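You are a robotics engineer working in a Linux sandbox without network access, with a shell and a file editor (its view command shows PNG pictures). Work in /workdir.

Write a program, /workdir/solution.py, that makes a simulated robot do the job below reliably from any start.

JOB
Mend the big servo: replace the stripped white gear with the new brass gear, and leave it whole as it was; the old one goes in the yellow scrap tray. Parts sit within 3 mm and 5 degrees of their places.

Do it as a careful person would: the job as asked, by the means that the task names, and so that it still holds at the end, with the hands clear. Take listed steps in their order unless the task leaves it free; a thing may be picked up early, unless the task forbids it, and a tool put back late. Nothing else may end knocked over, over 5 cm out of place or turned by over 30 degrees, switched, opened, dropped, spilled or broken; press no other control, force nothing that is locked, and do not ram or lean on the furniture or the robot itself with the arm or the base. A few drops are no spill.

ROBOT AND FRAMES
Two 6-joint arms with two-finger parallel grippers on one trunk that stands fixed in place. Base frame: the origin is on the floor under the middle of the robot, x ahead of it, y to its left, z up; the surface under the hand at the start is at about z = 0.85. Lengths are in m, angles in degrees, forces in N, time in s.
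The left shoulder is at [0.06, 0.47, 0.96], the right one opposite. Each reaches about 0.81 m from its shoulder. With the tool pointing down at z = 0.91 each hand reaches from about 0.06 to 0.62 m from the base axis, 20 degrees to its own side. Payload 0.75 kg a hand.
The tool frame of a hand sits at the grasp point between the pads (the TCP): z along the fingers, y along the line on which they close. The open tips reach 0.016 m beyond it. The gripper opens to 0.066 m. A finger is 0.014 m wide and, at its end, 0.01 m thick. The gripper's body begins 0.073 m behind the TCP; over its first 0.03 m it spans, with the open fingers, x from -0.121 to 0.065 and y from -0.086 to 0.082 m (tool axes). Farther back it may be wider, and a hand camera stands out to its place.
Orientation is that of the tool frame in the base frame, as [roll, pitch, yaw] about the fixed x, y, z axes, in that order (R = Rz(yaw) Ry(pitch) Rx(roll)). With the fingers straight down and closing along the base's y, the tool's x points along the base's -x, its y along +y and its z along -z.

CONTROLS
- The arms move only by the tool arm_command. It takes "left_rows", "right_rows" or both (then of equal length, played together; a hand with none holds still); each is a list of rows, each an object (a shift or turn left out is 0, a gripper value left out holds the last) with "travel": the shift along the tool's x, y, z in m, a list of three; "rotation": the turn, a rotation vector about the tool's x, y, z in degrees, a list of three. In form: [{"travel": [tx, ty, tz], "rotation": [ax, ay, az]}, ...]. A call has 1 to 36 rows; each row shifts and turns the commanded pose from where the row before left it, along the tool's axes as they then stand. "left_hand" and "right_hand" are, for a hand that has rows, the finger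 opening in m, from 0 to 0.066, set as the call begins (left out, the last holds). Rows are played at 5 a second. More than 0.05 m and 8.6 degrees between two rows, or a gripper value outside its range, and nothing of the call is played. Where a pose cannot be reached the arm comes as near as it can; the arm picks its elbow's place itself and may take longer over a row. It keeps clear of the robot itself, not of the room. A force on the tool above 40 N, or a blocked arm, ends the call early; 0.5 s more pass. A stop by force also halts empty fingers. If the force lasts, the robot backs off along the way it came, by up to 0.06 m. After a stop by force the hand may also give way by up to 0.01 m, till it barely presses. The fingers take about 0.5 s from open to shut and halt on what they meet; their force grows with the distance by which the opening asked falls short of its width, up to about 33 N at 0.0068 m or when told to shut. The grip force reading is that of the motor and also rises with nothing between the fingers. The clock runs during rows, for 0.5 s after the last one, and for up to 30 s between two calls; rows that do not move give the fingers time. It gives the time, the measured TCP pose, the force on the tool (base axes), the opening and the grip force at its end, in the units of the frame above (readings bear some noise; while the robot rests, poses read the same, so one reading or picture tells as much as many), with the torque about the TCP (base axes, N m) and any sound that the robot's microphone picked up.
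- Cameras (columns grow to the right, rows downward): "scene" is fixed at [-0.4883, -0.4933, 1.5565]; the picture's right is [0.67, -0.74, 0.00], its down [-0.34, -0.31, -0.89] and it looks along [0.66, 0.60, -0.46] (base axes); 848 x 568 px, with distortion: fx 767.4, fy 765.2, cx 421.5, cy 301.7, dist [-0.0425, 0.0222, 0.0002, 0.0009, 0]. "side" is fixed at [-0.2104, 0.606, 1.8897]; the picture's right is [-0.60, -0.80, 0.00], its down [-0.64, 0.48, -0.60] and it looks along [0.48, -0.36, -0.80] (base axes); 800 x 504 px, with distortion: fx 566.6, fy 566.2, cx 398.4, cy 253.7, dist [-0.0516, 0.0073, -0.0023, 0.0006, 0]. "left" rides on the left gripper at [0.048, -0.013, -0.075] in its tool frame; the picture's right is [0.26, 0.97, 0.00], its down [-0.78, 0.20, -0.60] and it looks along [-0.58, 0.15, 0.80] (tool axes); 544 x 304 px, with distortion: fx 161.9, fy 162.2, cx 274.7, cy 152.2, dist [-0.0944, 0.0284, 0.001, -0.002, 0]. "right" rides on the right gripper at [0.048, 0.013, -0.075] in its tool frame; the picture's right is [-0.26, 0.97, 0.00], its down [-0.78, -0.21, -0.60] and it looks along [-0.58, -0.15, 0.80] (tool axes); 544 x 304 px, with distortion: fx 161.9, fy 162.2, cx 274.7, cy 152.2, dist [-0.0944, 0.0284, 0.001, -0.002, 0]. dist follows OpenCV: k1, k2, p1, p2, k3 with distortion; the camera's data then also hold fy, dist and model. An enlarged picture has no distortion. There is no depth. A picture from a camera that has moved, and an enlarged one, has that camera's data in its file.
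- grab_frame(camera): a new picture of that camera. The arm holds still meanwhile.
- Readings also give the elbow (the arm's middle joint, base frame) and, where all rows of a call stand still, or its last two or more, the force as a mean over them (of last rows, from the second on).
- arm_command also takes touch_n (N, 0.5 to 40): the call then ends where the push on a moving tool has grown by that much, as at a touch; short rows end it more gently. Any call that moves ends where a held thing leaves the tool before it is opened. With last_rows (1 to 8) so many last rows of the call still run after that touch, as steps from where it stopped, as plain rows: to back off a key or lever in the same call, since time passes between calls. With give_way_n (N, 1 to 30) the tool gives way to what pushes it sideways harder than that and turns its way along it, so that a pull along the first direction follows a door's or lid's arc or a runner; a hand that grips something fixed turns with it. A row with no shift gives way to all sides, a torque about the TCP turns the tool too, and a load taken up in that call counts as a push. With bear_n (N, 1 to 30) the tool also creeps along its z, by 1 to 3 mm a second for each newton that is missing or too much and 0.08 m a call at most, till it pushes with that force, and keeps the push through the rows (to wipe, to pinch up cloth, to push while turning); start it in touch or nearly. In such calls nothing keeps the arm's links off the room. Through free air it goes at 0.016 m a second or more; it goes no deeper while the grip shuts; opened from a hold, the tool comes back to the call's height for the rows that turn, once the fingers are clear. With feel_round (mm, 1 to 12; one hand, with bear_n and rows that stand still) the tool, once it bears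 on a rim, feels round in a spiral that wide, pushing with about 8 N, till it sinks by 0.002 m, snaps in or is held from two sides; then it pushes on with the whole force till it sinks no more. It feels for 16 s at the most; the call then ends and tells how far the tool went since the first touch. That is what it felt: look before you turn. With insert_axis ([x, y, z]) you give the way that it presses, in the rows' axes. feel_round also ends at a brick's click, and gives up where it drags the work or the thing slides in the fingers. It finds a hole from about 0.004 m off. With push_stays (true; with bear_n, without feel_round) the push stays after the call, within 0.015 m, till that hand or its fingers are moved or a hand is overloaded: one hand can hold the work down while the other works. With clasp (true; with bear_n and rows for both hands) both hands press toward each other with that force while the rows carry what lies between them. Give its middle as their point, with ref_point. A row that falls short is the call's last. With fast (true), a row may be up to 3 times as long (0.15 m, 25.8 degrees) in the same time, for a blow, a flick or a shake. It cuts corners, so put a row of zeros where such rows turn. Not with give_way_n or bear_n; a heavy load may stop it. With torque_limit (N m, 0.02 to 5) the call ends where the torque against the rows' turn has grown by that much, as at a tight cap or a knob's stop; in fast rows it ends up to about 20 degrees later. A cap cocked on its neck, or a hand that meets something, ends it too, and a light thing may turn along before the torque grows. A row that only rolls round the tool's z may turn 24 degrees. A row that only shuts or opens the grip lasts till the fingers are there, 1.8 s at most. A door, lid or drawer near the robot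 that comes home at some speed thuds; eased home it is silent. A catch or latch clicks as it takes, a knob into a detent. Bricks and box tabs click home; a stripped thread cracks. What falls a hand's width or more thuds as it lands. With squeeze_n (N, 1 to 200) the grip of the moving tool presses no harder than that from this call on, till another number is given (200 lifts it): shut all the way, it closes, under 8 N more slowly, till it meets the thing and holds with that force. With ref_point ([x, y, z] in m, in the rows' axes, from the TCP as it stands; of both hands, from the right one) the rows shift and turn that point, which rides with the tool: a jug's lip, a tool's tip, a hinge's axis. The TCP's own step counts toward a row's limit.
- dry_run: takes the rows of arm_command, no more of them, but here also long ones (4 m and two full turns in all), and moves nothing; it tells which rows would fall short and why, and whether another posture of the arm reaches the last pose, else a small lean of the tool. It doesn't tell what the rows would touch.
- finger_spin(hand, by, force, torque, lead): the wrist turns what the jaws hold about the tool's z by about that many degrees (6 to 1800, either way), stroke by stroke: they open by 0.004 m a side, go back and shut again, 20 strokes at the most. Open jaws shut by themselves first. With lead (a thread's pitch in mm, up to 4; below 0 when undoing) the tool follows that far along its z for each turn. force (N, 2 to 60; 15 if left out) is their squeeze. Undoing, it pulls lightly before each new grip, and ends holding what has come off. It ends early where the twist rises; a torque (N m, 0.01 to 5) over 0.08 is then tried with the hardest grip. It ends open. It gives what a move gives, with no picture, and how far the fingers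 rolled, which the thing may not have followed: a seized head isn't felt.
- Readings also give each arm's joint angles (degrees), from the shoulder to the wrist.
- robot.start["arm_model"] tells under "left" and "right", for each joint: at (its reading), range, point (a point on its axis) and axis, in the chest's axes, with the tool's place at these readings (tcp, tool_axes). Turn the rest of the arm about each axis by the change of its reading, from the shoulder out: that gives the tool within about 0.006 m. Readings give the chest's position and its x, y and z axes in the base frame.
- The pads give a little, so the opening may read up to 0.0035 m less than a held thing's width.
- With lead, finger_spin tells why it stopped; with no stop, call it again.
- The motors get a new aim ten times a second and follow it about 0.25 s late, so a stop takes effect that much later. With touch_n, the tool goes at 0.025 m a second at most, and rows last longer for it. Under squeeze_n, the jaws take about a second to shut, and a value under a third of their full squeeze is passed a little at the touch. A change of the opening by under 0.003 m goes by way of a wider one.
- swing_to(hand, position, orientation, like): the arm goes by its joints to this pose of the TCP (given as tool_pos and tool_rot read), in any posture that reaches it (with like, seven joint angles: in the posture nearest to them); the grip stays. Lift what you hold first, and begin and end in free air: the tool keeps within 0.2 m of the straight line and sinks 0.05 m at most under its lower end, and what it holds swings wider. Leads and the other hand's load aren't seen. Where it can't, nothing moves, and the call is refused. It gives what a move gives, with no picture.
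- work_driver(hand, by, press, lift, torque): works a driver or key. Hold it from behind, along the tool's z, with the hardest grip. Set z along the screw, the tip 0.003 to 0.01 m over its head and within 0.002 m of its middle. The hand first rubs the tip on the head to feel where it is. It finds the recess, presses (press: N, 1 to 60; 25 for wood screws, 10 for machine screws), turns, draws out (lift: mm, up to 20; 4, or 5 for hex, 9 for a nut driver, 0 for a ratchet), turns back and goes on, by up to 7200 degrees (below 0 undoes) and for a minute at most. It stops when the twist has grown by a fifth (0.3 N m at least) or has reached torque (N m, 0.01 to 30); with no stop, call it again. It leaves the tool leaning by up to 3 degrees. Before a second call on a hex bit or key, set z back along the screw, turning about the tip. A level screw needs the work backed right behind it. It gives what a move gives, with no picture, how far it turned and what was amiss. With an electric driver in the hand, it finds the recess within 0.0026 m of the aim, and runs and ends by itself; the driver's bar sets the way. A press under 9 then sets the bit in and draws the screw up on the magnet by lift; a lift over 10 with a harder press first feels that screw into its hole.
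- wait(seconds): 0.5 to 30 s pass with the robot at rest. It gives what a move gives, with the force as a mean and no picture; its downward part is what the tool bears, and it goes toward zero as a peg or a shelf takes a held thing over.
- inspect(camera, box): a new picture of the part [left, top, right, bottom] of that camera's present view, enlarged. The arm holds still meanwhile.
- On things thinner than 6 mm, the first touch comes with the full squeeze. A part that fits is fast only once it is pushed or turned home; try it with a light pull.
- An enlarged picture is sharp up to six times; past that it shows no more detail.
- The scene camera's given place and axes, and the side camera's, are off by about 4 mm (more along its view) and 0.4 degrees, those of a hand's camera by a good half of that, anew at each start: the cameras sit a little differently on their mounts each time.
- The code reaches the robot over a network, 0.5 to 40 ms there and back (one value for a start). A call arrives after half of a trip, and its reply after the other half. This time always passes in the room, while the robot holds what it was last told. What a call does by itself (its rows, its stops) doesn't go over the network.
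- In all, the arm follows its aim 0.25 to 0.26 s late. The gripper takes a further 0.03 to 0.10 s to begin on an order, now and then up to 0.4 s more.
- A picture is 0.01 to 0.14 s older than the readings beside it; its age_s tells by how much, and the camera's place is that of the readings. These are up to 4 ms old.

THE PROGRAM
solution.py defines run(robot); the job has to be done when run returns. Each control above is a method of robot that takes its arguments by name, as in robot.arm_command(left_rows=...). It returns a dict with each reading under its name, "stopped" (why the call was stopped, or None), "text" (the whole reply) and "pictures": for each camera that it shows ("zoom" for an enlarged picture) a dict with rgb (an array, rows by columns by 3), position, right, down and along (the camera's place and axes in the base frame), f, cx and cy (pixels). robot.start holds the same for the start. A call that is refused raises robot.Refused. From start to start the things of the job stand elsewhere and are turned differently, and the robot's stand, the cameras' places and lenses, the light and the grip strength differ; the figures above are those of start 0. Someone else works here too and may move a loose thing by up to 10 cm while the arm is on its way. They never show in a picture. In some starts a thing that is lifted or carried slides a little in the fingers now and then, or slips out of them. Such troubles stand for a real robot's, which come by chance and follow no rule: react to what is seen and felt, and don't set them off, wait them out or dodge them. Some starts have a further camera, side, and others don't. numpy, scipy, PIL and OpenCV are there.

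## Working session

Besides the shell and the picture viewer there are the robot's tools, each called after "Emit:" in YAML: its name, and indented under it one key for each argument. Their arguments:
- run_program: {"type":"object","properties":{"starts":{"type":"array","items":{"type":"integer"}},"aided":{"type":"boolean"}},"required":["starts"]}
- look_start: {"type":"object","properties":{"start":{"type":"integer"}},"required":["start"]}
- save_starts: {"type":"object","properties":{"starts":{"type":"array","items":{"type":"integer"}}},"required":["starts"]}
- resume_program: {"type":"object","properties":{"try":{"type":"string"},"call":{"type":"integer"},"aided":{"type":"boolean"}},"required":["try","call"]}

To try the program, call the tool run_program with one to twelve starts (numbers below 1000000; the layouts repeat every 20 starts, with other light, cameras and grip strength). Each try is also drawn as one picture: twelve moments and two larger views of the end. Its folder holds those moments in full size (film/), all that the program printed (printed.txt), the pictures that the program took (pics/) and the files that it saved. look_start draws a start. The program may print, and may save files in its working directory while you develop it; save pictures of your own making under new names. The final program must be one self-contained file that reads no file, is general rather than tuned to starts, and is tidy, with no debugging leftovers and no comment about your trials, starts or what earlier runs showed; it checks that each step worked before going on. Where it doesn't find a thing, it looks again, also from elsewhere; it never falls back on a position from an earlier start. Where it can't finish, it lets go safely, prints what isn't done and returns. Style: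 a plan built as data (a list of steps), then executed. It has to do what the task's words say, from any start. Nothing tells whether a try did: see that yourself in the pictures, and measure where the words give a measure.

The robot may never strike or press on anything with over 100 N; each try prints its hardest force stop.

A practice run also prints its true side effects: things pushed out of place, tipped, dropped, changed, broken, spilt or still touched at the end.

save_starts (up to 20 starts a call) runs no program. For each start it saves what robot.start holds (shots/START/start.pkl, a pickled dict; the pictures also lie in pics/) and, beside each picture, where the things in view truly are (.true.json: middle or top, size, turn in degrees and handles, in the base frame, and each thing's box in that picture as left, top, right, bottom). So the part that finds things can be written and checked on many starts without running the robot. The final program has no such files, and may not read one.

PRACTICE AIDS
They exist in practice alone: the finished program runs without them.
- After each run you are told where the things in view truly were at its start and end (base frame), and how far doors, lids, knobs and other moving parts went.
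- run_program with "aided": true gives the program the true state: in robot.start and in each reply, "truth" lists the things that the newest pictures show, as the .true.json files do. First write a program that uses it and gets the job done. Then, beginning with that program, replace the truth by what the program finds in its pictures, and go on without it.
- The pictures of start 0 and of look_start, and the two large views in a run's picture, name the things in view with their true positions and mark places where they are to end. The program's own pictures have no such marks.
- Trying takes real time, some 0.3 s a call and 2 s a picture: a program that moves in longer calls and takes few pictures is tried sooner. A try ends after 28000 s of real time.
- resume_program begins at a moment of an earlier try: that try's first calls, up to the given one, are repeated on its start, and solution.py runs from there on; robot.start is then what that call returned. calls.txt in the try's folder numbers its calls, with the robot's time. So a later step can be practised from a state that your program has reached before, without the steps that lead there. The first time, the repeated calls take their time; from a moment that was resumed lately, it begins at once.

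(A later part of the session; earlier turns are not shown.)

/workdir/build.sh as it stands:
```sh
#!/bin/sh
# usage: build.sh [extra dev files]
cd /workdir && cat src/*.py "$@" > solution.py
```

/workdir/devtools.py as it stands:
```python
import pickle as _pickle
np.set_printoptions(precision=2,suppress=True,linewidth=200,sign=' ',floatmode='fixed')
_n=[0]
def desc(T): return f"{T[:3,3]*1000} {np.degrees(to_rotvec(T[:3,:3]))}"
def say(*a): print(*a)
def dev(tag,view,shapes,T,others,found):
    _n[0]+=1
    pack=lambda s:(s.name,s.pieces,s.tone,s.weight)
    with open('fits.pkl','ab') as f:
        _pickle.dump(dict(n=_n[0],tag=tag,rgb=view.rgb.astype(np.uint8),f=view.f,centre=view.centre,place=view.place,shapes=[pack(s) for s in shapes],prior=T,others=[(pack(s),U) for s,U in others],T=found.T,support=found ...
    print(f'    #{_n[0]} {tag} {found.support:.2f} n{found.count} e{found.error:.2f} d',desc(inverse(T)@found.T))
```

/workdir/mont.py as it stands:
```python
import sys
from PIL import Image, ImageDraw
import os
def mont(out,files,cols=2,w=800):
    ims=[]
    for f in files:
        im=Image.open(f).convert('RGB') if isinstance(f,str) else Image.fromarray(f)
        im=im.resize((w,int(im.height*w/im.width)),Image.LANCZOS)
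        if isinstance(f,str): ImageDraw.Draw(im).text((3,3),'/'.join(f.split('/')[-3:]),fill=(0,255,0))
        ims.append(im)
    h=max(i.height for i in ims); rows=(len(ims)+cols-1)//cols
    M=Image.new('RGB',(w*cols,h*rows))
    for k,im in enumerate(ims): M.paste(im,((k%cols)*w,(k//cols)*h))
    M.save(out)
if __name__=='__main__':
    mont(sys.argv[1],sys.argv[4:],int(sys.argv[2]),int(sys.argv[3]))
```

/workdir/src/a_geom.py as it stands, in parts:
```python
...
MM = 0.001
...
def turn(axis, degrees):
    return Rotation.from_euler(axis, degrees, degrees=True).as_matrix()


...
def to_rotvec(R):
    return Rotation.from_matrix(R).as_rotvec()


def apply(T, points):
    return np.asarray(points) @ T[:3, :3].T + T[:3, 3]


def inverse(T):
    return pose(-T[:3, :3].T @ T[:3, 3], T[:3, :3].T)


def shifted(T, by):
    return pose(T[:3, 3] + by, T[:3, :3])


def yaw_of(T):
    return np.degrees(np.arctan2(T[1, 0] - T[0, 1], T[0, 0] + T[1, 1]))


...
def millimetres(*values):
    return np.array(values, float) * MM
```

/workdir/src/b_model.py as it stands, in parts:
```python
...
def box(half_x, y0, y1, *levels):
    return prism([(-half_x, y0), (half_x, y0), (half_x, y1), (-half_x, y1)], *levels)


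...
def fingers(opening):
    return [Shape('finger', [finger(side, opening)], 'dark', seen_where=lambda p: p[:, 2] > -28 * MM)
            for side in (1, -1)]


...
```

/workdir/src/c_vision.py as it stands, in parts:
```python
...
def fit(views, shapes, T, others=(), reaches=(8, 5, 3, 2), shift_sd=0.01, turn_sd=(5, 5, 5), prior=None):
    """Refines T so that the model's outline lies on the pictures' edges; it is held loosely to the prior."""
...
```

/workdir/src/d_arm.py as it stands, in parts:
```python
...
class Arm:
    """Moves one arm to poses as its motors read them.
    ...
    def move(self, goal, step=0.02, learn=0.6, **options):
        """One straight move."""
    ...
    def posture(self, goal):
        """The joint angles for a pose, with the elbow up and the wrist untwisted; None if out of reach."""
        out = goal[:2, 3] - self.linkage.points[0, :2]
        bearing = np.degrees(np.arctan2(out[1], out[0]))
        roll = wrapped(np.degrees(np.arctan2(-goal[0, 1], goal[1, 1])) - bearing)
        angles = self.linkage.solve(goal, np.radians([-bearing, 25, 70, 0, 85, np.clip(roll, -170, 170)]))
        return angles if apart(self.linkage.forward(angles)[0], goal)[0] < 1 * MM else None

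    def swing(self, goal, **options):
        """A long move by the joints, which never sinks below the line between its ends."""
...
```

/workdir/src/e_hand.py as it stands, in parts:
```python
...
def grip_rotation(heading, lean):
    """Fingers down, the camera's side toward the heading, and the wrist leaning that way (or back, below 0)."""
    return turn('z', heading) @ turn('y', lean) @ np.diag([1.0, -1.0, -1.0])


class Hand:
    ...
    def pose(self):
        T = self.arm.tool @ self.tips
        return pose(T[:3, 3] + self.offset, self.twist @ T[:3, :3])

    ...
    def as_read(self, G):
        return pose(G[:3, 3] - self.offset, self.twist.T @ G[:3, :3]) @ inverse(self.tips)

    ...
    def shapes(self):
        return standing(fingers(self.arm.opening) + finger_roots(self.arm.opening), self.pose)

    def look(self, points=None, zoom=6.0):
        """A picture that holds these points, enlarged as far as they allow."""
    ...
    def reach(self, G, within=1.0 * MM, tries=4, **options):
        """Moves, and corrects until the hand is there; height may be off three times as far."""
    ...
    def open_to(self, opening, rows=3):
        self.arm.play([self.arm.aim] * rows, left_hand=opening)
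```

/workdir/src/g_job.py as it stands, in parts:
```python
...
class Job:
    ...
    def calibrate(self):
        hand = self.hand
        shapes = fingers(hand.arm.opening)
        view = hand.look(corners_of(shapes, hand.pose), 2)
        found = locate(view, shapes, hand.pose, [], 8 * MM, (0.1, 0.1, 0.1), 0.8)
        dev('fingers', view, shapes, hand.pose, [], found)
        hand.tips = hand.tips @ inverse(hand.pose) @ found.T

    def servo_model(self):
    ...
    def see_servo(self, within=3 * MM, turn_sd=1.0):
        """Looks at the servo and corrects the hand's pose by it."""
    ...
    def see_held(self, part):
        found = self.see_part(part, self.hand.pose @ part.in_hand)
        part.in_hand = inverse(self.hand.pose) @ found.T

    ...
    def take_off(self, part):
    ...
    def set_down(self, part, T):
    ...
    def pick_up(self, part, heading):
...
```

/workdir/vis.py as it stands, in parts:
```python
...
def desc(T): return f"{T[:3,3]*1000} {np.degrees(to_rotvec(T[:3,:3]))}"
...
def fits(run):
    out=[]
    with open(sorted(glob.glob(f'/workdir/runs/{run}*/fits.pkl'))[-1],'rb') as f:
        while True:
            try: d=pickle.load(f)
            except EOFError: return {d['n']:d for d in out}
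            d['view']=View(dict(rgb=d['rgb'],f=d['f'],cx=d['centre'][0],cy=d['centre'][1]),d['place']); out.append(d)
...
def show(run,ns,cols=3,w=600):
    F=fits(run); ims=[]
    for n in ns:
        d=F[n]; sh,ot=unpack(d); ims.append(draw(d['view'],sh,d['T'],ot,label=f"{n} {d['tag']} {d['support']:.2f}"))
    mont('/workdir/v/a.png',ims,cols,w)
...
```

```bash
cd /workdir && ls runs/ && ls runs/017_start1 && cut -c1-170 runs/017_start1/printed.txt | head -220
```

```text
002_start1
003_start1
004_start1
005_start1
006_start1
007_start1
008_start1
009_start1
010_start1
011_start1
012_start13
012_start16
012_start18
012_start4
012_start7
012_start9
013_start9
014_start9
015_start4
015_start7
015_start9
016_start13
017_start1
calls.txt
film
film.png
fits.pkl
pics
printed.txt
solution.py
    #1 fingers 0.95 n156 e0.22 d [ 0.69 -1.79 -2.41] [-0.05  0.01  0.13]
    #2 servo 0.99 n353 e0.34 d [-2.88  2.83  2.79] [-0.69  2.93  1.14]
    #3 servo 0.91 n356 e0.32 d [-0.28  0.26 -0.01] [-0.03 -0.14  0.30]
    #4 servo 0.94 n366 e0.37 d [ 0.38 -0.11  0.30] [-0.02 -0.06  0.20]
    #5 servo 0.92 n367 e0.39 d [-0.31 -0.30 -0.09] [ 0.01  0.11  0.12]
gripped horn 0.0305 [ 0.35 -0.22 -1.83] [ 0.21  0.15 -0.19]
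    #6 servo 0.88 n206 e0.31 d [ 0.33  0.36 -0.40] [-0.61 -0.13  0.03]
    #7 horn 0.68 n198 e0.39 d [-0.03 -0.16  1.64] [ 1.47  1.22 -0.52]
  seated offset [-0.31 -0.83  1.84] [ 2.08  1.35 -0.55]
  pull [-0.86 -0.70  3.02] [ 2.18  1.45 -0.66] [-0.2, 1.2, -10.3] ['heard: pop']
  pull [-0.98 -0.76  6.31] [ 2.28  1.55 -0.57] [-1.1, 2.5, -9.1] []
  pull [-0.71 -1.06 10.31] [ 2.27  1.65 -0.49] [-2.2, 1.0, -9.2] []
  pull [-0.47 -1.09 14.42] [ 2.17  1.55 -0.48] [-2.0, 1.3, -10.1] []
  pull [ 0.69 -0.46 18.56] [ 1.99  1.05 -0.60] [4.8, -5.2, -4.2] []
    #8 servo 0.86 n195 e0.29 d [-0.18  0.14  0.19] [ 0.42  0.12 -0.23]
    #9 horn 0.73 n206 e0.38 d [ 0.05 -0.12  0.05] [-0.73 -0.40 -0.59]
  lifted offset [ 0.90 -0.39 18.56] [ 0.82  0.55 -0.96]
set down [ 0.77 -0.82  1.12] [-0.30 -0.18 -0.09]
    #10 servo 0.99 n299 e0.33 d [-0.17 -0.59  0.05] [ 0.40  0.07  0.09]
    #11 servo 0.98 n301 e0.40 d [ 0.09  0.67  0.02] [-0.76 -0.16  0.15]
    #12 servo 1.00 n310 e0.33 d [ 0.09 -0.72  0.14] [ 0.80  0.10  0.17]
gripped cover 0.037 [-0.78 -0.08 -0.25] [ 0.10  0.79  0.34]
    #13 servo 1.00 n83 e0.30 d [ 0.35  0.10 -0.25] [-0.12  0.21 -0.21]
    #14 cover 1.00 n203 e0.31 d [ 0.32 -0.06  0.06] [-0.21 -0.73 -0.10]
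  seated offset [-0.03 -0.17  0.31] [-0.09 -0.94  0.11]
  pull [-0.27  0.86  2.13] [ 0.22 -0.84  0.00] [-3.2, 5.1, -7.4] ['heard: pop']
  pull [-0.41  0.36  3.52] [ 0.22 -0.74 -0.02] [-2.9, 4.8, -8.6] []
  pull [-0.14 -0.21  6.93] [ 0.32 -0.64 -0.13] [-0.6, 0.8, -8.6] []
  pull [-0.47 -0.08 10.01] [ 0.10 -0.64  0.26] [0.0, -0.3, -9.6] []
  pull [-0.50  0.61 13.13] [ 0.30 -0.84  0.31] [-0.4, 1.3, -8.5] []
  pull [-0.39  0.37 16.43] [ 0.21 -0.84  0.20] [-2.9, 0.5, -9.6] []
    #15 servo 0.99 n84 e0.30 d [-0.21  0.07 -0.24] [-0.18  0.04 -0.03]
    #16 cover 0.90 n182 e0.36 d [-0.08  0.04 -0.03] [ 0.04  0.23 -0.00]
  lifted offset [-0.26  0.29 16.63] [ 0.42 -0.64  0.23]
set down [ 1.11 -0.71  0.76] [-0.29 -0.36  0.34]
    #17 servo 0.71 n207 e0.48 d [-5.93 -1.62 -0.74] [ 0.75 -0.31 -0.05]
    #18 servo 0.66 n189 e0.50 d [ 0.43  0.95  0.51] [ 0.40 -0.21  0.26]
    #19 servo 0.74 n199 e0.49 d [ 0.26 -0.33 -0.07] [ 0.98  0.32  0.03]
gripped white gear 0.0249 [ 0.79 -0.57  0.11] [-0.15 -0.84  0.00]
    #20 servo 0.66 n160 e0.47 d [ 0.04 -0.17 -0.18] [ 0.35 -0.11  0.21]
    #21 white gear 0.46 n98 e0.61 d [-0.07 -0.19 -0.19] [-1.68  0.12 -1.99]
  seated offset [-0.11 -0.02 -0.02] [-2.03  0.23 -2.20]
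  pull [-0.05  0.39  1.98] [-1.73  0.33 -2.22] [-3.2, 5.1, -7.7] []
  pull [-0.38  0.19  2.29] [-1.74  0.43 -2.25] [2.5, -3.5, -7.3] []
  pull [-0.32  0.59  4.39] [-1.74  0.52 -2.28] [0.4, -1.6, -10.8] []
  pull [-0.16  0.63 11.07] [-1.85  0.15 -1.85] [1.4, -1.1, -7.7] []
  pull [-0.21  0.12 12.98] [-1.93  0.23 -2.29] [-0.7, -0.3, -10.4] []
  pull [-0.64  0.24 17.50] [-1.86  0.62 -2.02] [-2.4, 0.7, -10.2] []
  pull [-0.64  0.75 20.18] [-1.84  0.33 -2.12] [0.3, 0.9, -9.1] []
  pull [-0.38  0.25 23.49] [-1.84  0.42 -2.16] [0.1, 1.8, -9.6] []
    #22 servo 0.69 n179 e0.46 d [-0.49 -0.10  0.01] [-0.98  0.10 -0.28]
    #23 white gear 0.44 n90 e0.51 d [ 0.12 -0.63 -0.42] [ 0.08 -1.43 -3.49]
  lifted offset [ 0.17 -0.69 23.09] [-0.82 -1.12 -5.36]
    #24 brass gear 0.94 n271 e0.45 d [-0.34  3.47  3.50] [-0.68  0.00  1.96]
  seen brass gear [ 35.66 -98.53 -46.50] [-0.68  0.00  1.96]
    #25 brass gear 0.91 n309 e0.48 d [ 0.04  1.03 -0.85] [ 0.35  0.27  0.17]
  seen brass gear [ 35.67 -97.51 -47.35] [-0.33  0.28  2.13]
picked brass gear 0.0255 [ 2.12  0.24  5.84] [ -84.46 -138.87   14.16]
    #26 brass gear 0.86 n284 e0.49 d [-0.71 -0.16 -0.46] [-0.15  0.74  0.35]
  in hand [ 2.44 -0.46  6.21] [ -84.79 -138.12   13.46]
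    #27 servo 0.78 n195 e0.35 d [ 0.04 -0.85 -0.83] [-1.06 -0.41 -0.22]
    #28 brass gear 0.87 n296 e0.44 d [ 0.11 -0.22 -0.11] [-0.50 -0.21  0.01]
    #29 servo 0.68 n171 e0.44 d [ 0.32  0.55  0.60] [ 0.57  0.07  0.17]
    #30 brass gear 0.90 n339 e0.45 d [ 2.21 -3.43  1.19] [-16.03 -11.13  -3.86]
    #31 servo 0.85 n164 e0.39 d [-1.27  0.81  0.47] [-0.27  0.14  0.07]
    #32 brass gear 0.38 n141 e0.62 d [ 0.27  0.65  2.32] [ 0.82 -1.25  1.89]
  down [  2.86   0.43  18.51] [ 1.20 -1.51  1.84] [12.2, -18.1, 4.2] []
    #33 servo 0.86 n160 e0.41 d [ 0.08  0.16  0.31] [-0.16 -0.12  0.12]
    #34 brass gear 0.38 n134 e0.64 d [-1.34 -1.17  0.82] [-4.57 -0.41 -6.26]
  down [ 1.21 -1.01 19.25] [-4.67 -0.95 -6.28] [1.0, -1.7, 2.6] []
    #35 servo 0.81 n154 e0.38 d [-0.10 -0.26 -0.13] [-0.03  0.04 -0.05]
    #36 brass gear 0.39 n137 e0.62 d [ 1.53  0.76 -1.43] [ 2.15 -0.41  6.03]
  down [ 2.41 -0.47 18.04] [ 1.79 -1.16  6.10] [-7.1, 12.6, -2.1] []
    #37 servo 0.85 n161 e0.40 d [-0.04  0.26 -0.04] [ 0.10  0.13 -0.07]
    #38 brass gear 0.37 n127 e0.63 d [-1.70 -0.95  1.71] [-3.87  1.28 -5.96]
  down [ 1.05 -1.34 19.39] [-4.03  0.47 -5.51] [14.8, -22.2, 8.3] []
    #39 servo 0.82 n155 e0.37 d [-0.06 -0.10 -0.38] [-0.06  0.02 -0.02]
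    #40 brass gear 0.36 n126 e0.63 d [-0.20 -0.13  0.13] [-0.56  0.50 -0.23]
  down [ 0.65 -1.51 20.07] [-0.94 -0.05 -0.68] [-3.3, 7.7, -1.9] []
    #41 servo 0.84 n159 e0.37 d [ 0.03  0.04 -0.08] [ 0.03 -0.08 -0.08]
    #42 brass gear 0.37 n129 e0.59 d [-0.44 -0.29  0.68] [-2.16  1.49 -0.66]
  down [ 0.21 -1.69 20.80] [-2.36  1.20 -0.80] [-4.6, 8.1, -0.9] []
    #43 servo 0.82 n151 e0.33 d [-0.10  0.29 -0.29] [ 0.02 -0.31  0.15]
    #44 brass gear 0.38 n130 e0.59 d [ 0.75  1.04 -1.65] [ 1.78  4.36  5.86]
  down [ 1.23 -0.36 18.88] [ 1.45  4.48  5.71] [6.0, -10.8, 8.7] []
    #45 servo 0.83 n152 e0.33 d [-0.08  1.09 -0.93] [-0.25  0.02  0.13]
    #46 brass gear 0.35 n126 e0.60 d [-0.60  0.03  0.27] [ 0.01  2.18 -0.29]
  down [ 1.21 -0.48 18.70] [ 0.34  2.12 -0.08] [13.3, -22.4, 8.8] []
    #47 servo 0.83 n153 e0.35 d [ 0.06  0.28 -0.73] [-0.05 -0.02  0.01]
    #48 brass gear 0.36 n128 e0.61 d [-0.33 -0.01  0.15] [-0.05  1.12 -0.43]
  down [ 0.71 -0.68 18.82] [-0.01  0.97 -0.84] [14.3, -25.0, 8.5] []
    #49 servo 0.83 n157 e0.35 d [ 0.17  0.08 -0.19] [-0.01 -0.01  0.06]
    #50 brass gear 0.40 n141 e0.60 d [-0.17  0.01  0.09] [ 0.14  0.48 -0.34]
  down [ 0.39 -0.83 18.91] [-0.49  0.13 -0.51] [13.9, -23.6, 10.0] []
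    #51 servo 0.83 n158 e0.36 d [ 0.02 -0.20  0.19] [ 0.03 -0.01  0.00]
    #52 brass gear 0.38 n138 e0.63 d [ 0.23  0.20  0.06] [ 0.55 -0.91  0.68]
  down [ 0.54 -0.73 18.75] [ 0.48 -1.34  0.57] [4.7, -11.0, 15.7] []
    #53 servo 0.83 n159 e0.33 d [-0.02 -0.04  0.20] [-0.12  0.02 -0.06]
    #54 brass gear 0.39 n133 e0.60 d [-0.09 -0.20 -0.15] [-0.51  0.44 -0.48]
  down [ 0.40 -1.03 18.73] [-0.63 -0.01 -0.76] [-3.0, 4.6, 6.4] []
  let go [] [-3.33  1.63 10.36] [ 0.21  1.81 -0.26]
    #55 servo 0.78 n173 e0.36 d [-0.39 -1.54  0.05] [ 1.27  0.04  0.02]
    #56 brass gear 0.11 n42 e0.55 d [-0.68  0.74 -0.44] [-3.30  0.96 -1.01]
  stands [-0.68  0.74 -0.44] [-3.30  0.96 -1.01]
    #57 cover 1.00 n203 e0.16 d [ 7.86 -1.55  1.81] [-2.67  0.10 -0.27]
  seen cover [ 89.86  23.45 -48.19] [-2.67  0.10 -0.27]
    #58 cover 0.98 n228 e0.21 d [ 0.67  0.73  0.17] [-0.30 -0.27  0.17]
  seen cover [ 90.53  24.19 -48.05] [-2.97 -0.17 -0.10]
picked cover 0.0371 [-13.79  -0.32  10.46] [-121.97  122.05  -10.46]
    #59 cover 1.00 n207 e0.33 d [-0.01  0.29  0.42] [ 0.23 -0.84 -0.10]
  in hand [-14.00  -0.31   9.99] [-121.65  121.36   -9.79]
    #60 servo 1.00 n81 e0.31 d [ 7.18 -0.56  1.70] [-1.26  0.67 -0.58]
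    #61 cover 0.98 n201 e0.29 d [ 0.14  0.02 -0.12] [ 0.14 -0.29  0.03]
    #62 servo 0.99 n79 e0.29 d [ 0.32 -0.26 -0.16] [-0.31  0.01  0.08]
    #63 cover 0.87 n179 e0.29 d [ 0.07 -0.02 -0.04] [-0.02 -0.23  0.02]
    #64 servo 0.99 n81 e0.28 d [-0.06 -0.08  0.33] [ 0.19  0.01  0.04]
    #65 cover 0.97 n199 e0.28 d [-0.06  0.03  0.00] [-0.02  0.14 -0.01]
  down [ 0.53 -0.79 14.05] [-0.47 -0.01  0.15] [2.9, -3.2, 9.3] []
    #66 servo 0.99 n81 e0.32 d [ 0.01  0.13  0.00] [-0.03  0.02 -0.03]
    #67 cover 0.96 n199 e0.26 d [ 0.01 -0.00 -0.01] [ 0.08 -0.03  0.01]
  down [ 0.86 -0.88 13.55] [-0.25 -0.35  0.15] [3.5, -2.3, 8.5] []
    #68 servo 0.99 n82 e0.30 d [-0.09 -0.19 -0.39] [-0.03  0.03  0.03]
    #69 cover 0.96 n198 e0.26 d [ 0.00 -0.01  0.00] [-0.00  0.01  0.00]
  down [ 1.04 -0.81 13.45] [-0.22 -0.37  0.12] [-4.3, 4.2, 3.4] []
    #70 servo 0.99 n82 e0.33 d [ 0.16  0.09  0.25] [ 0.00  0.09 -0.03]
    #71 cover 0.97 n199 e0.27 d [-0.01  0.00 -0.00] [ 0.01  0.02  0.00]
  down [ 0.95 -0.80 13.00] [-0.21 -0.44  0.15] [4.5, -4.9, 10.3] []
    #72 servo 0.99 n81 e0.32 d [ 0.01 -0.03 -0.08] [-0.03  0.01 -0.05]
    #73 cover 0.97 n200 e0.28 d [-0.01  0.01  0.01] [-0.03  0.04 -0.00]
  down [ 0.85 -0.92 12.94] [-0.50  0.08 -0.21] [-0.5, -0.4, 8.5] []
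    #74 servo 0.99 n82 e0.31 d [-0.13  0.14 -0.09] [-0.04 -0.10  0.03]
    #75 cover 0.96 n198 e0.26 d [ 0.01 -0.01 -0.01] [-0.01 -0.04  0.00]
  down [ 0.85 -0.73 12.84] [-0.37  0.04 -0.21] [5.2, -5.9, 11.9] []
  let go [] [-0.11  2.11  6.94] [ 0.62  0.15 -0.17]
    #76 servo 0.35 n108 e0.58 d [ 0.72 -0.49  0.22] [ 0.15  0.86 -0.40]
    #77 cover 0.73 n188 e0.30 d [ 2.58 -0.84  6.39] [ 2.68 -2.84 -8.61]
  stands [ 2.58 -0.84  6.39] [ 2.68 -2.84 -8.61]
    #78 horn 0.74 n170 e0.39 d [ 0.09  0.33  0.81] [ 0.67 -1.40  0.92]
  seen horn [ 80.09 -49.67 -49.19] [ 0.67 -1.40  0.92]
    #79 horn 0.76 n214 e0.33 d [-0.18 -0.18  0.41] [-0.30 -0.19  1.26]
  seen horn [ 79.91 -49.85 -48.79] [ 0.35 -1.60  2.18]
picked horn 0.0305 [-1.01 -0.43  5.88] [-118.76  123.22   -8.81]
    #80 horn 0.71 n199 e0.31 d [-0.19  0.22 -0.14] [ 0.54  0.31 -0.79]
  in hand [-1.24 -0.23  5.99] [-119.45  122.33   -9.79]
    #81 servo 0.46 n107 e0.54 d [-0.27 -0.73 -0.12] [ 2.30 -1.98 -0.72]
    #82 horn 0.73 n210 e0.36 d [-0.12 -0.05  0.11] [-0.03  0.85 -0.67]
    #83 servo 0.43 n103 e0.49 d [-0.63 -0.62  2.55] [ 0.86  0.53  1.54]
    #84 horn 0.70 n201 e0.38 d [-0.05  0.08 -0.03] [ 0.46  0.32  1.38]
    #85 servo 0.43 n102 e0.35 d [ 0.45  0.00 -0.48] [ 0.37  0.46 -0.29]
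    #86 horn 0.68 n195 e0.35 d [-0.01  0.02  0.01] [ 0.12  0.01 -0.08]
  down [-0.26 -0.68  8.13] [-0.60 -0.38  0.21] [3.4, -5.8, 5.8] []
    #87 servo 0.45 n105 e0.41 d [-0.12  0.14 -0.42] [-0.06 -0.02 -0.04]
    #88 horn 0.67 n192 e0.33 d [-0.02 -0.01  0.02] [-0.01  0.11 -0.12]
  down [-0.51 -0.27  7.70] [-0.24 -0.06  0.10] [-11.1, 15.2, -3.4] []
    #89 servo 0.43 n104 e0.42 d [-0.03 -0.16 -0.24] [ 0.02  0.03  0.01]
    #90 horn 0.69 n196 e0.35 d [ 0.01  0.00 -0.00] [-0.01 -0.05  0.05]
  down [-0.14 -0.52  7.95] [-0.24 -0.16 -0.26] [-12.1, 15.0, -2.7] []
    #91 servo 0.41 n99 e0.43 d [ 0.39 -0.04 -0.06] [ 0.05  0.10 -0.03]
    #92 horn 0.71 n205 e0.34 d [-0.01  0.02  0.02] [ 0.11  0.04 -0.16]
  down [ 0.02 -0.69  8.14] [-0.09 -0.22 -0.19] [-2.9, 2.8, 5.6] []
    #93 servo 0.39 n94 e0.50 d [ 0.05 -0.02 -0.33] [ 0.23 -0.62 -0.46]
    #94 horn 0.69 n198 e0.32 d [-0.01  0.03  0.06] [ 0.12 -0.02  0.17]
  down [ 0.83 -0.82  8.52] [-0.31  0.40  0.63] [3.2, -6.1, 13.1] []
    #95 servo 0.35 n88 e0.49 d [-0.26 -0.10 -0.27] [ 0.16 -0.23  0.02]
    #96 horn 0.69 n200 e0.41 d [-0.09  0.49  0.23] [ 2.33  0.67 -1.19]
  down [ 1.20 -1.13  8.79] [ 1.68  0.86 -1.21] [6.6, -8.8, 15.0] []
  let go [] [ 1.20  0.67  3.94] [ 2.29  0.85 -1.28]
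    #97 servo 0.29 n119 e0.46 d [-0.06 -0.44  2.67] [ 0.00  0.71  0.29]
    #98 horn 0.05 n16 e0.54 d [-1.97  0.55  1.31] [-0.10 -0.45  0.91]
  stands [-1.97  0.55  1.31] [-0.10 -0.45  0.91]
```

View /workdir/runs/017_start1/film.png

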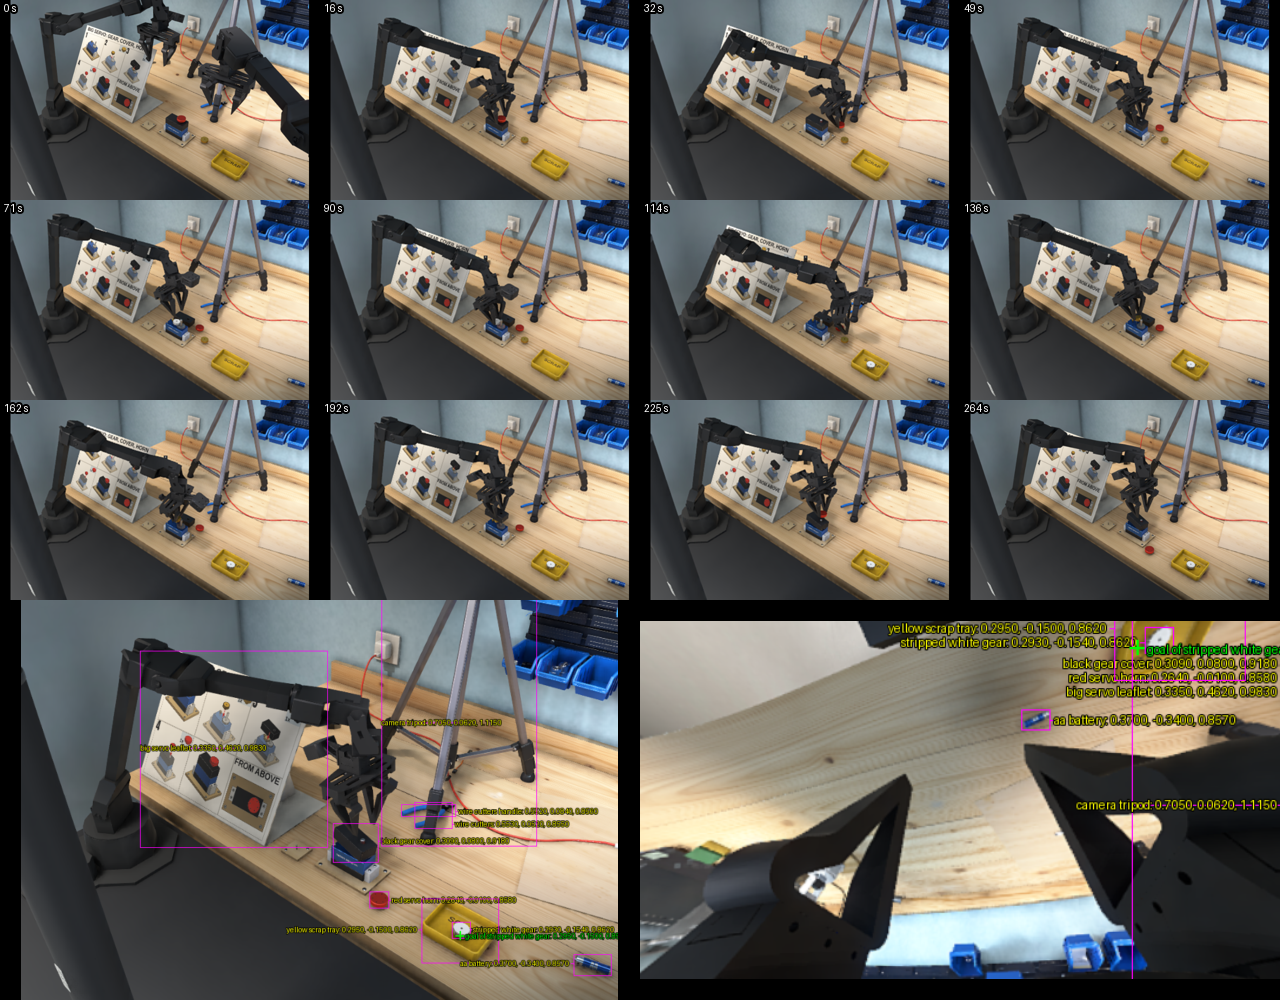

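```bash
cd /workdir && python -c "
from vis import *; show('017',[17,26,27,28,29,30,31,32,55])" && grep -n "" runs/017_start1/calls.txt | sed -n 105,135p | cut -c1-200
```

```text
105:105 131.1 s arm_command
106:106 132.0 s arm_command
107:107 132.9 s arm_command
108:108 133.9 s arm_command
109:109 133.9 s inspect
110:110 136.3 s inspect
111:111 138.4 s arm_command
112:112 139.3 s arm_command
113:113 140.2 s arm_command
114:114 141.2 s arm_command
115:115 142.1 s arm_command
116:116 143.0 s arm_command
117:117 143.9 s arm_command
118:118 143.9 s inspect
119:119 144.5 s inspect
120:120 146.0 s arm_command
121:121 146.0 s inspect
122:122 146.6 s inspect
123:123 148.6 s arm_command
124:124 148.6 s inspect
125:125 149.1 s inspect
126:126 151.0 s arm_command
127:127 151.0 s inspect
128:128 151.4 s inspect
129:129 153.4 s arm_command
130:130 153.4 s inspect
131:131 153.8 s inspect
132:132 155.3 s arm_command
133:133 155.3 s inspect
134:134 155.7 s inspect
135:135 157.2 s arm_command
```

View /workdir/v/a.png

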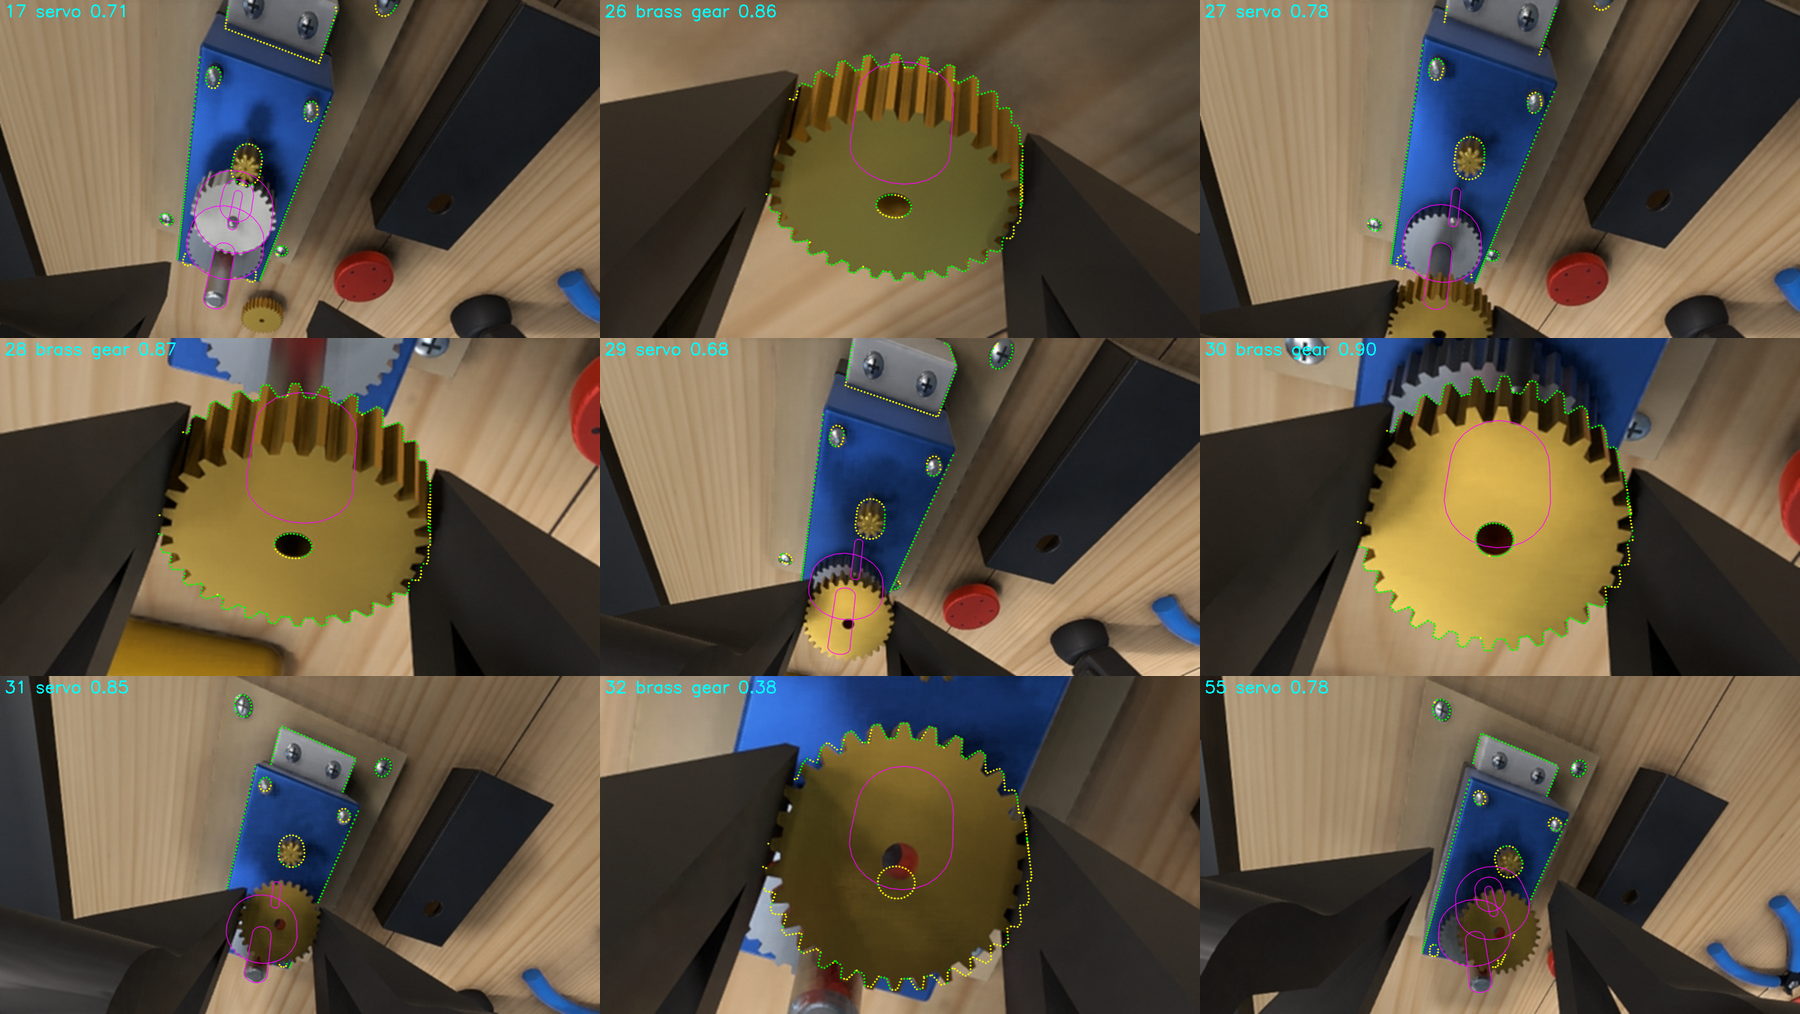

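```bash
cd /workdir && python -c "
from vis import *
F=fits('017')
for a,b in [(27,28),(29,30),(31,32),(33,34)]:
    S=F[a]['T']; P=F[a]['prior']
    print(a,b,desc(inverse(P)@F[b]['prior']),'|',desc(inverse(P)@F[b]['T']), 'eye',desc(inverse(P)@F[b]['place']))
"; sed -n 95,120p runs/017_start1/calls.txt; ls runs/017_start1/pics | head -5
```

```text
27 28 [-0.13 -0.17 48.80] [  0.33   0.07 -26.99] | [-0.13 -0.42 48.69] [ -0.21  -0.02 -26.98] eye [-11.00  69.99 124.82] [ 123.00   17.67    3.84]
29 30 [-0.58  1.20 24.67] [ -0.74  -0.22 -27.35] | [-0.19 -2.85 25.92] [-19.17  -7.36 -30.92] eye [-11.08  72.42 100.10] [ 122.49   17.21    3.60]
31 32 [ 2.22 -0.36 16.18] [  0.32  -0.34 -27.15] | [  2.74   0.08  18.51] [  0.82  -1.76 -25.25] eye [ -9.68  43.55 112.18] [ 142.18   23.73    7.13]
33 34 [ 2.35 -0.03 18.44] [ -0.25  -0.49 -27.10] | [ 0.61 -0.45 19.25] [ -4.83   0.18 -33.36] eye [ -6.24  44.97 111.83] [ 142.00   22.02    4.39]
95 116.5 s inspect
96 118.0 s arm_command
97 119.5 s arm_command
98 120.9 s arm_command
99 120.9 s inspect
100 123.2 s arm_command
101 125.4 s arm_command
102 125.4 s inspect
103 128.4 s inspect
104 130.0 s arm_command
105 131.1 s arm_command
106 132.0 s arm_command
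107 132.9 s arm_command
108 133.9 s arm_command
109 133.9 s inspect
110 136.3 s inspect
111 138.4 s arm_command
112 139.3 s arm_command
113 140.2 s arm_command
114 141.2 s arm_command
115 142.1 s arm_command
116 143.0 s arm_command
117 143.9 s arm_command
118 143.9 s inspect
119 144.5 s inspect
120 146.0 s arm_command
000_left.json
000_left.png
000_right.json
000_right.png
000_scene.json
```

```bash
cd /workdir
cat > t.py <<'E'
def run(robot):
    T={t['name']:t for t in robot.start['truth']}
    cov=np.array(T['black gear cover']['centre']); br=np.array(T['new brass gear']['centre']); tray=np.array(T['scrap tray']['top'])
    j=Job(robot); h=j.hand; b=Arm(robot,'right')
    b.move(pose([0.3,-0.45,1.16],b.tool[:3,:3]))
    j.servo=pose(cov-[0,0,.012])
    h.move(pose([*h.pose[:2,3],1.13],h.pose[:3,:3]))
    h.swing(pose(cov+[0,-0.01,0.11],grip_rotation(-90,-20)))
    j.calibrate(); j.see_servo(.02,4.)
    j.take_off(j.horn); j.set_down(j.horn,j.servo@pose(millimetres(80,-50,-50)))
    j.take_off(j.cover); j.set_down(j.cover,j.servo@pose(millimetres(82,25,-50)))
    def survey(tag):
        for p,hd,ln in [((0,0,50),90,20),((0,10,45),90,0),((0,0,50),130,20),((0,0,50),170,20),((0,-10,50),-90,-10)]:
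            h.swing(j.servo@pose(millimetres(*p),grip_rotation(hd,ln)),left_hand=.066); j.see_servo(8*MM,2.)
            v=h.look(apply(j.servo,box(19,-38,38,0,15))); sh=j.servo_model()
            dev(tag,v,sh,j.servo,h.shapes(),fit([v],sh,j.servo,h.shapes()))
    survey('white top')
    j.take_off(j.white)
    out=tray[:2]-[.06,.47]; head=np.degrees(np.arctan2(-out[1],-out[0]))
    for lean in range(20,60,5):
        R=grip_rotation(head,lean); q=h.arm.posture(h.as_read(pose(tray+[0,0,.09],R)))
        if q is not None and q[2]>.55: break
    h.swing(pose(tray+[0,0,.09],R)); h.reach(pose(tray+[0,0,.025],R),.002); h.move(pose(tray+[0,0,.009],R),step=.005,learn=0); h.open_to(.036); j.white.where='tray'
    h.move(pose(tray+[0,0,.1],R))
    survey('open top')
    j.brass.pose=pose(br-[0,0,.008]); out=br[:2]-[.06,.47]
    j.pick_up(j.brass,np.degrees(np.arctan2(-out[1],-out[0])))
    part=j.brass; seat=j.servo@part.seat
    wanted = j.servo @ pose(rotation=grip_rotation(part.heading, part.lean)) @ part.in_hand
    part.seat = part.seat @ pose(rotation=turn('z', yaw_of(inverse(seat) @ wanted))); seat=j.servo@part.seat
    at=lambda x,y,z: shifted(seat,millimetres(x,y,z))@inverse(part.in_hand)
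    def see(tag):
        j.see_servo(); j.see_held(part); T=h.pose@part.in_hand
        o=(T[:3,3]-seat[:3,3])*1000
        say('@',tag,o,np.degrees(to_rotvec(T[:3,:3]@seat[:3,:3].T)),h.arm.reply['left_wrist_force'],h.arm.heard); h.arm.heard.clear(); return o
    h.swing(at(0,6,48)); j.see_servo(8*MM,2.); see('above')
    h.reach(at(0,6,32),1.5*MM); h.reach(at(0,4,23),1*MM); see('beside')
    for dx,dy in [(0,0),(.8,0),(-.8,0),(0,.8),(0,-.8),(1.5,0),(0,1.5),(-1.5,0),(0,-1.5)]:
        h.reach(at(dx,dy,22),.35*MM,8); o=see(f'TRIAL {dx} {dy}'); stuck=0
        for k in range(16):
            h.move(at(dx if o[2]>15 else 0,dy if o[2]>15 else 0,o[2]-2),learn=.5); n=see('  down')
            stuck=stuck+1 if n[2]>o[2]-.5 else 0; o=n
            if stuck>=3 or (o[2]<12 and (dx,dy)!=(0,0)): break
        for k in range(12):
            if (h.pose@part.in_hand)[2,3]-seat[2,3]>.0205: break
            h.move(at(o[0],o[1],((h.pose@part.in_hand)[2,3]-seat[2,3])*1000+3),learn=.4)
        see('  up')
E
./build.sh devtools.py t.py
```

```text
(no output)
```

Emit:
run_program:
  starts: [1]
  aided: true

```text
start 1: the program ran to its end; ended at 574 s after 449 calls; force stops 109, the hardest at 52 N; side effects: none; picture: runs/018_start1/film.png
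truly, at the start (base frame, m): new brass gear middle [0.341, -0.022, 0.858], turned -106.0 degrees; black gear cover middle [0.305, 0.08, 0.912], turned -90.0 degrees; red servo horn middle [0.305, 0.061, 0.934], turned -90.0 degrees; scrap tray top [0.295, -0.15, 0.854], turned -90.0 degrees; yellow scrap tray middle [0.295, -0.15, 0.862], turned -90.0 degrees; aa battery middle [0.37, -0.34, 0.857], turned -77.0 degrees; big servo leaflet middle [0.335, 0.462, 0.983], turned -89.0 degrees; camera tripod middle [0.705, 0.062, 1.115], turned -39.0 degrees; wire cutters handle middle [0.552, 0.084, 0.856], turned to -0.0 degrees (shut 0.0, open 22.0); wire cutters middle [0.553, 0.052, 0.855], turned -21.0 degrees; tripod pan head middle [0.665, 0.094, 1.398], turned to -0.0 degrees (shut -180.0, open 180.0)
truly, at the end (base frame, m): new brass gear middle [0.293, 0.089, 0.913], turned 171.0 degrees; black gear cover middle [0.388, 0.104, 0.862], turned -90.0 degrees; red servo horn middle [0.385, 0.031, 0.858], turned -91.0 degrees; stripped white gear middle [0.293, -0.154, 0.862], turned -69.0 degrees; scrap tray top [0.295, -0.15, 0.854], turned -90.0 degrees; yellow scrap tray middle [0.295, -0.15, 0.862], turned -90.0 degrees; wire cutters middle [0.553, 0.052, 0.855], turned -21.0 degrees; wire cutters handle middle [0.552, 0.084, 0.856], turned to -0.0 degrees (shut 0.0, open 22.0); aa battery middle [0.37, -0.34, 0.857], turned -77.0 degrees; big servo leaflet middle [0.335, 0.462, 0.983], turned -89.0 degrees; camera tripod middle [0.705, 0.062, 1.115], turned -39.0 degrees; servo connector middle [0.741, 0.111, 0.852], turned 9.0 degrees
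truly, parts that move: wire cutters handle turns from 0 (shut) to 22 (open) degrees: -0 at the start, -0 to -0 on the way, -0 at the end; tripod pan head turns from -180 (shut) to 180 (open) degrees: -0 at the start, -0 to -0 on the way, -0 at the end
9 -2.91 -3.94]
@   up [-6.33  2.37 14.97] [ 0.59 -3.65 -4.93] [-3.0, 4.9, -1.6] []
    #138 servo 0.69 n194 e0.44 d [ 0.02 -0.45  0.54] [ 0.03  0.11 -0.08]
    #139 brass gear 0.16 n59 e0.60 d [ 1.11  1.06 -0.53] [ 1.18 -2.30  2.71]
@ TRIAL -1.5 0 [-6.94  2.11 15.13] [ 0.51 -3.11  1.09] [4.2, -3.4, 6.7] []
    #140 servo 0.70 n195 e0.44 d [ 0.01 -0.28  0.42] [-0.18  0.01 -0.11]
    #141 brass gear 0.15 n52 e0.64 d [ 1.21 -0.62 -0.58] [ 0.10 -0.38 -2.59]
@   down [-5.82  1.01 14.50] [ 0.08 -2.38 -3.01] [6.9, -3.4, 8.4] []
    #142 servo 0.70 n196 e0.45 d [ 0.03 -0.30 -0.05] [ 0.69  0.20  0.19]
    #143 brass gear 0.16 n55 e0.47 d [-0.14 -0.26  1.79] [-1.72  2.08  2.84]
@   down [-6.88  0.90 16.44] [-1.62  1.07  0.90] [1.6, -1.4, 7.2] []
    #144 servo 0.66 n185 e0.40 d [-0.11  0.09 -0.09] [ 0.22  0.02  0.05]
    #145 brass gear 0.16 n56 e0.54 d [-0.21 -0.57  0.04] [-1.56  0.02  0.32]
@   down [-6.75  0.85 16.72] [-2.48  1.00  0.17] [3.4, -3.8, 7.7] []
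    #146 servo 0.66 n183 e0.42 d [-0.08  0.07 -0.16] [ 0.05 -0.01 -0.03]
    #147 brass gear 0.17 n57 e0.49 d [-0.52  0.05  0.51] [-0.94  0.16  0.91]
@   down [-6.88  1.46 17.53] [-2.37  1.10  0.63] [3.7, -4.0, 8.1] []
    #148 servo 0.70 n191 e0.45 d [-0.24  0.33 -0.18] [-0.47 -0.14 -0.04]
    #149 brass gear 0.17 n58 e0.49 d [-0.35 -0.82  0.86] [-0.57  0.74 -0.45]
@   up [-6.92  1.22 19.05] [ 0.06  0.76 -0.53] [3.8, -1.4, 7.0] []
    #150 servo 0.70 n192 e0.41 d [-0.01  0.07 -0.11] [-0.16 -0.05  0.02]
    #151 brass gear 0.15 n54 e0.55 d [ 0.06 -0.14 -0.51] [-0.22 -0.81 -1.67]
@ TRIAL 0 -1.5 [-6.68  1.00 18.57] [-0.08 -0.20 -2.51] [2.6, -0.8, 6.4] []
    #152 servo 0.72 n195 e0.42 d [ 0.04  0.11 -0.05] [-0.13 -0.03 -0.01]
    #153 brass gear 0.15 n52 e0.55 d [ 0.15  0.07  0.07] [ 0.18 -0.45 -0.79]
@   down [-6.87  0.65 18.70] [-0.15 -0.40 -2.41] [2.6, -0.9, 6.4] []
    #154 servo 0.71 n193 e0.42 d [-0.00  0.08  0.00] [ 0.20 -0.02  0.05]
    #155 brass gear 0.16 n55 e0.50 d [ 0.25 -0.42 -0.21] [-0.80  0.55  2.84]
@   down [-7.02  0.05 18.49] [-0.89  0.65  0.80] [2.9, -2.0, 7.9] []
    #156 servo 0.71 n194 e0.40 d [-0.12  0.01  0.13] [-0.23  0.09 -0.09]
    #157 brass gear 0.17 n61 e0.58 d [-0.57  0.27  0.80] [ 0.22  1.15  0.86]
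@   down [-6.94  0.63 19.28] [ 0.34  1.18  0.71] [2.8, -2.7, 6.8] []
    #158 servo 0.69 n180 e0.39 d [-0.03  0.08 -0.30] [ 0.36  0.03  0.02]
    #159 brass gear 0.16 n57 e0.48 d [-0.69 -0.37 -0.52] [-0.81  0.94 -0.48]
@   up [-6.89  1.14 18.76] [-0.38  0.74 -1.17] [5.0, -3.6, 4.7] []
```

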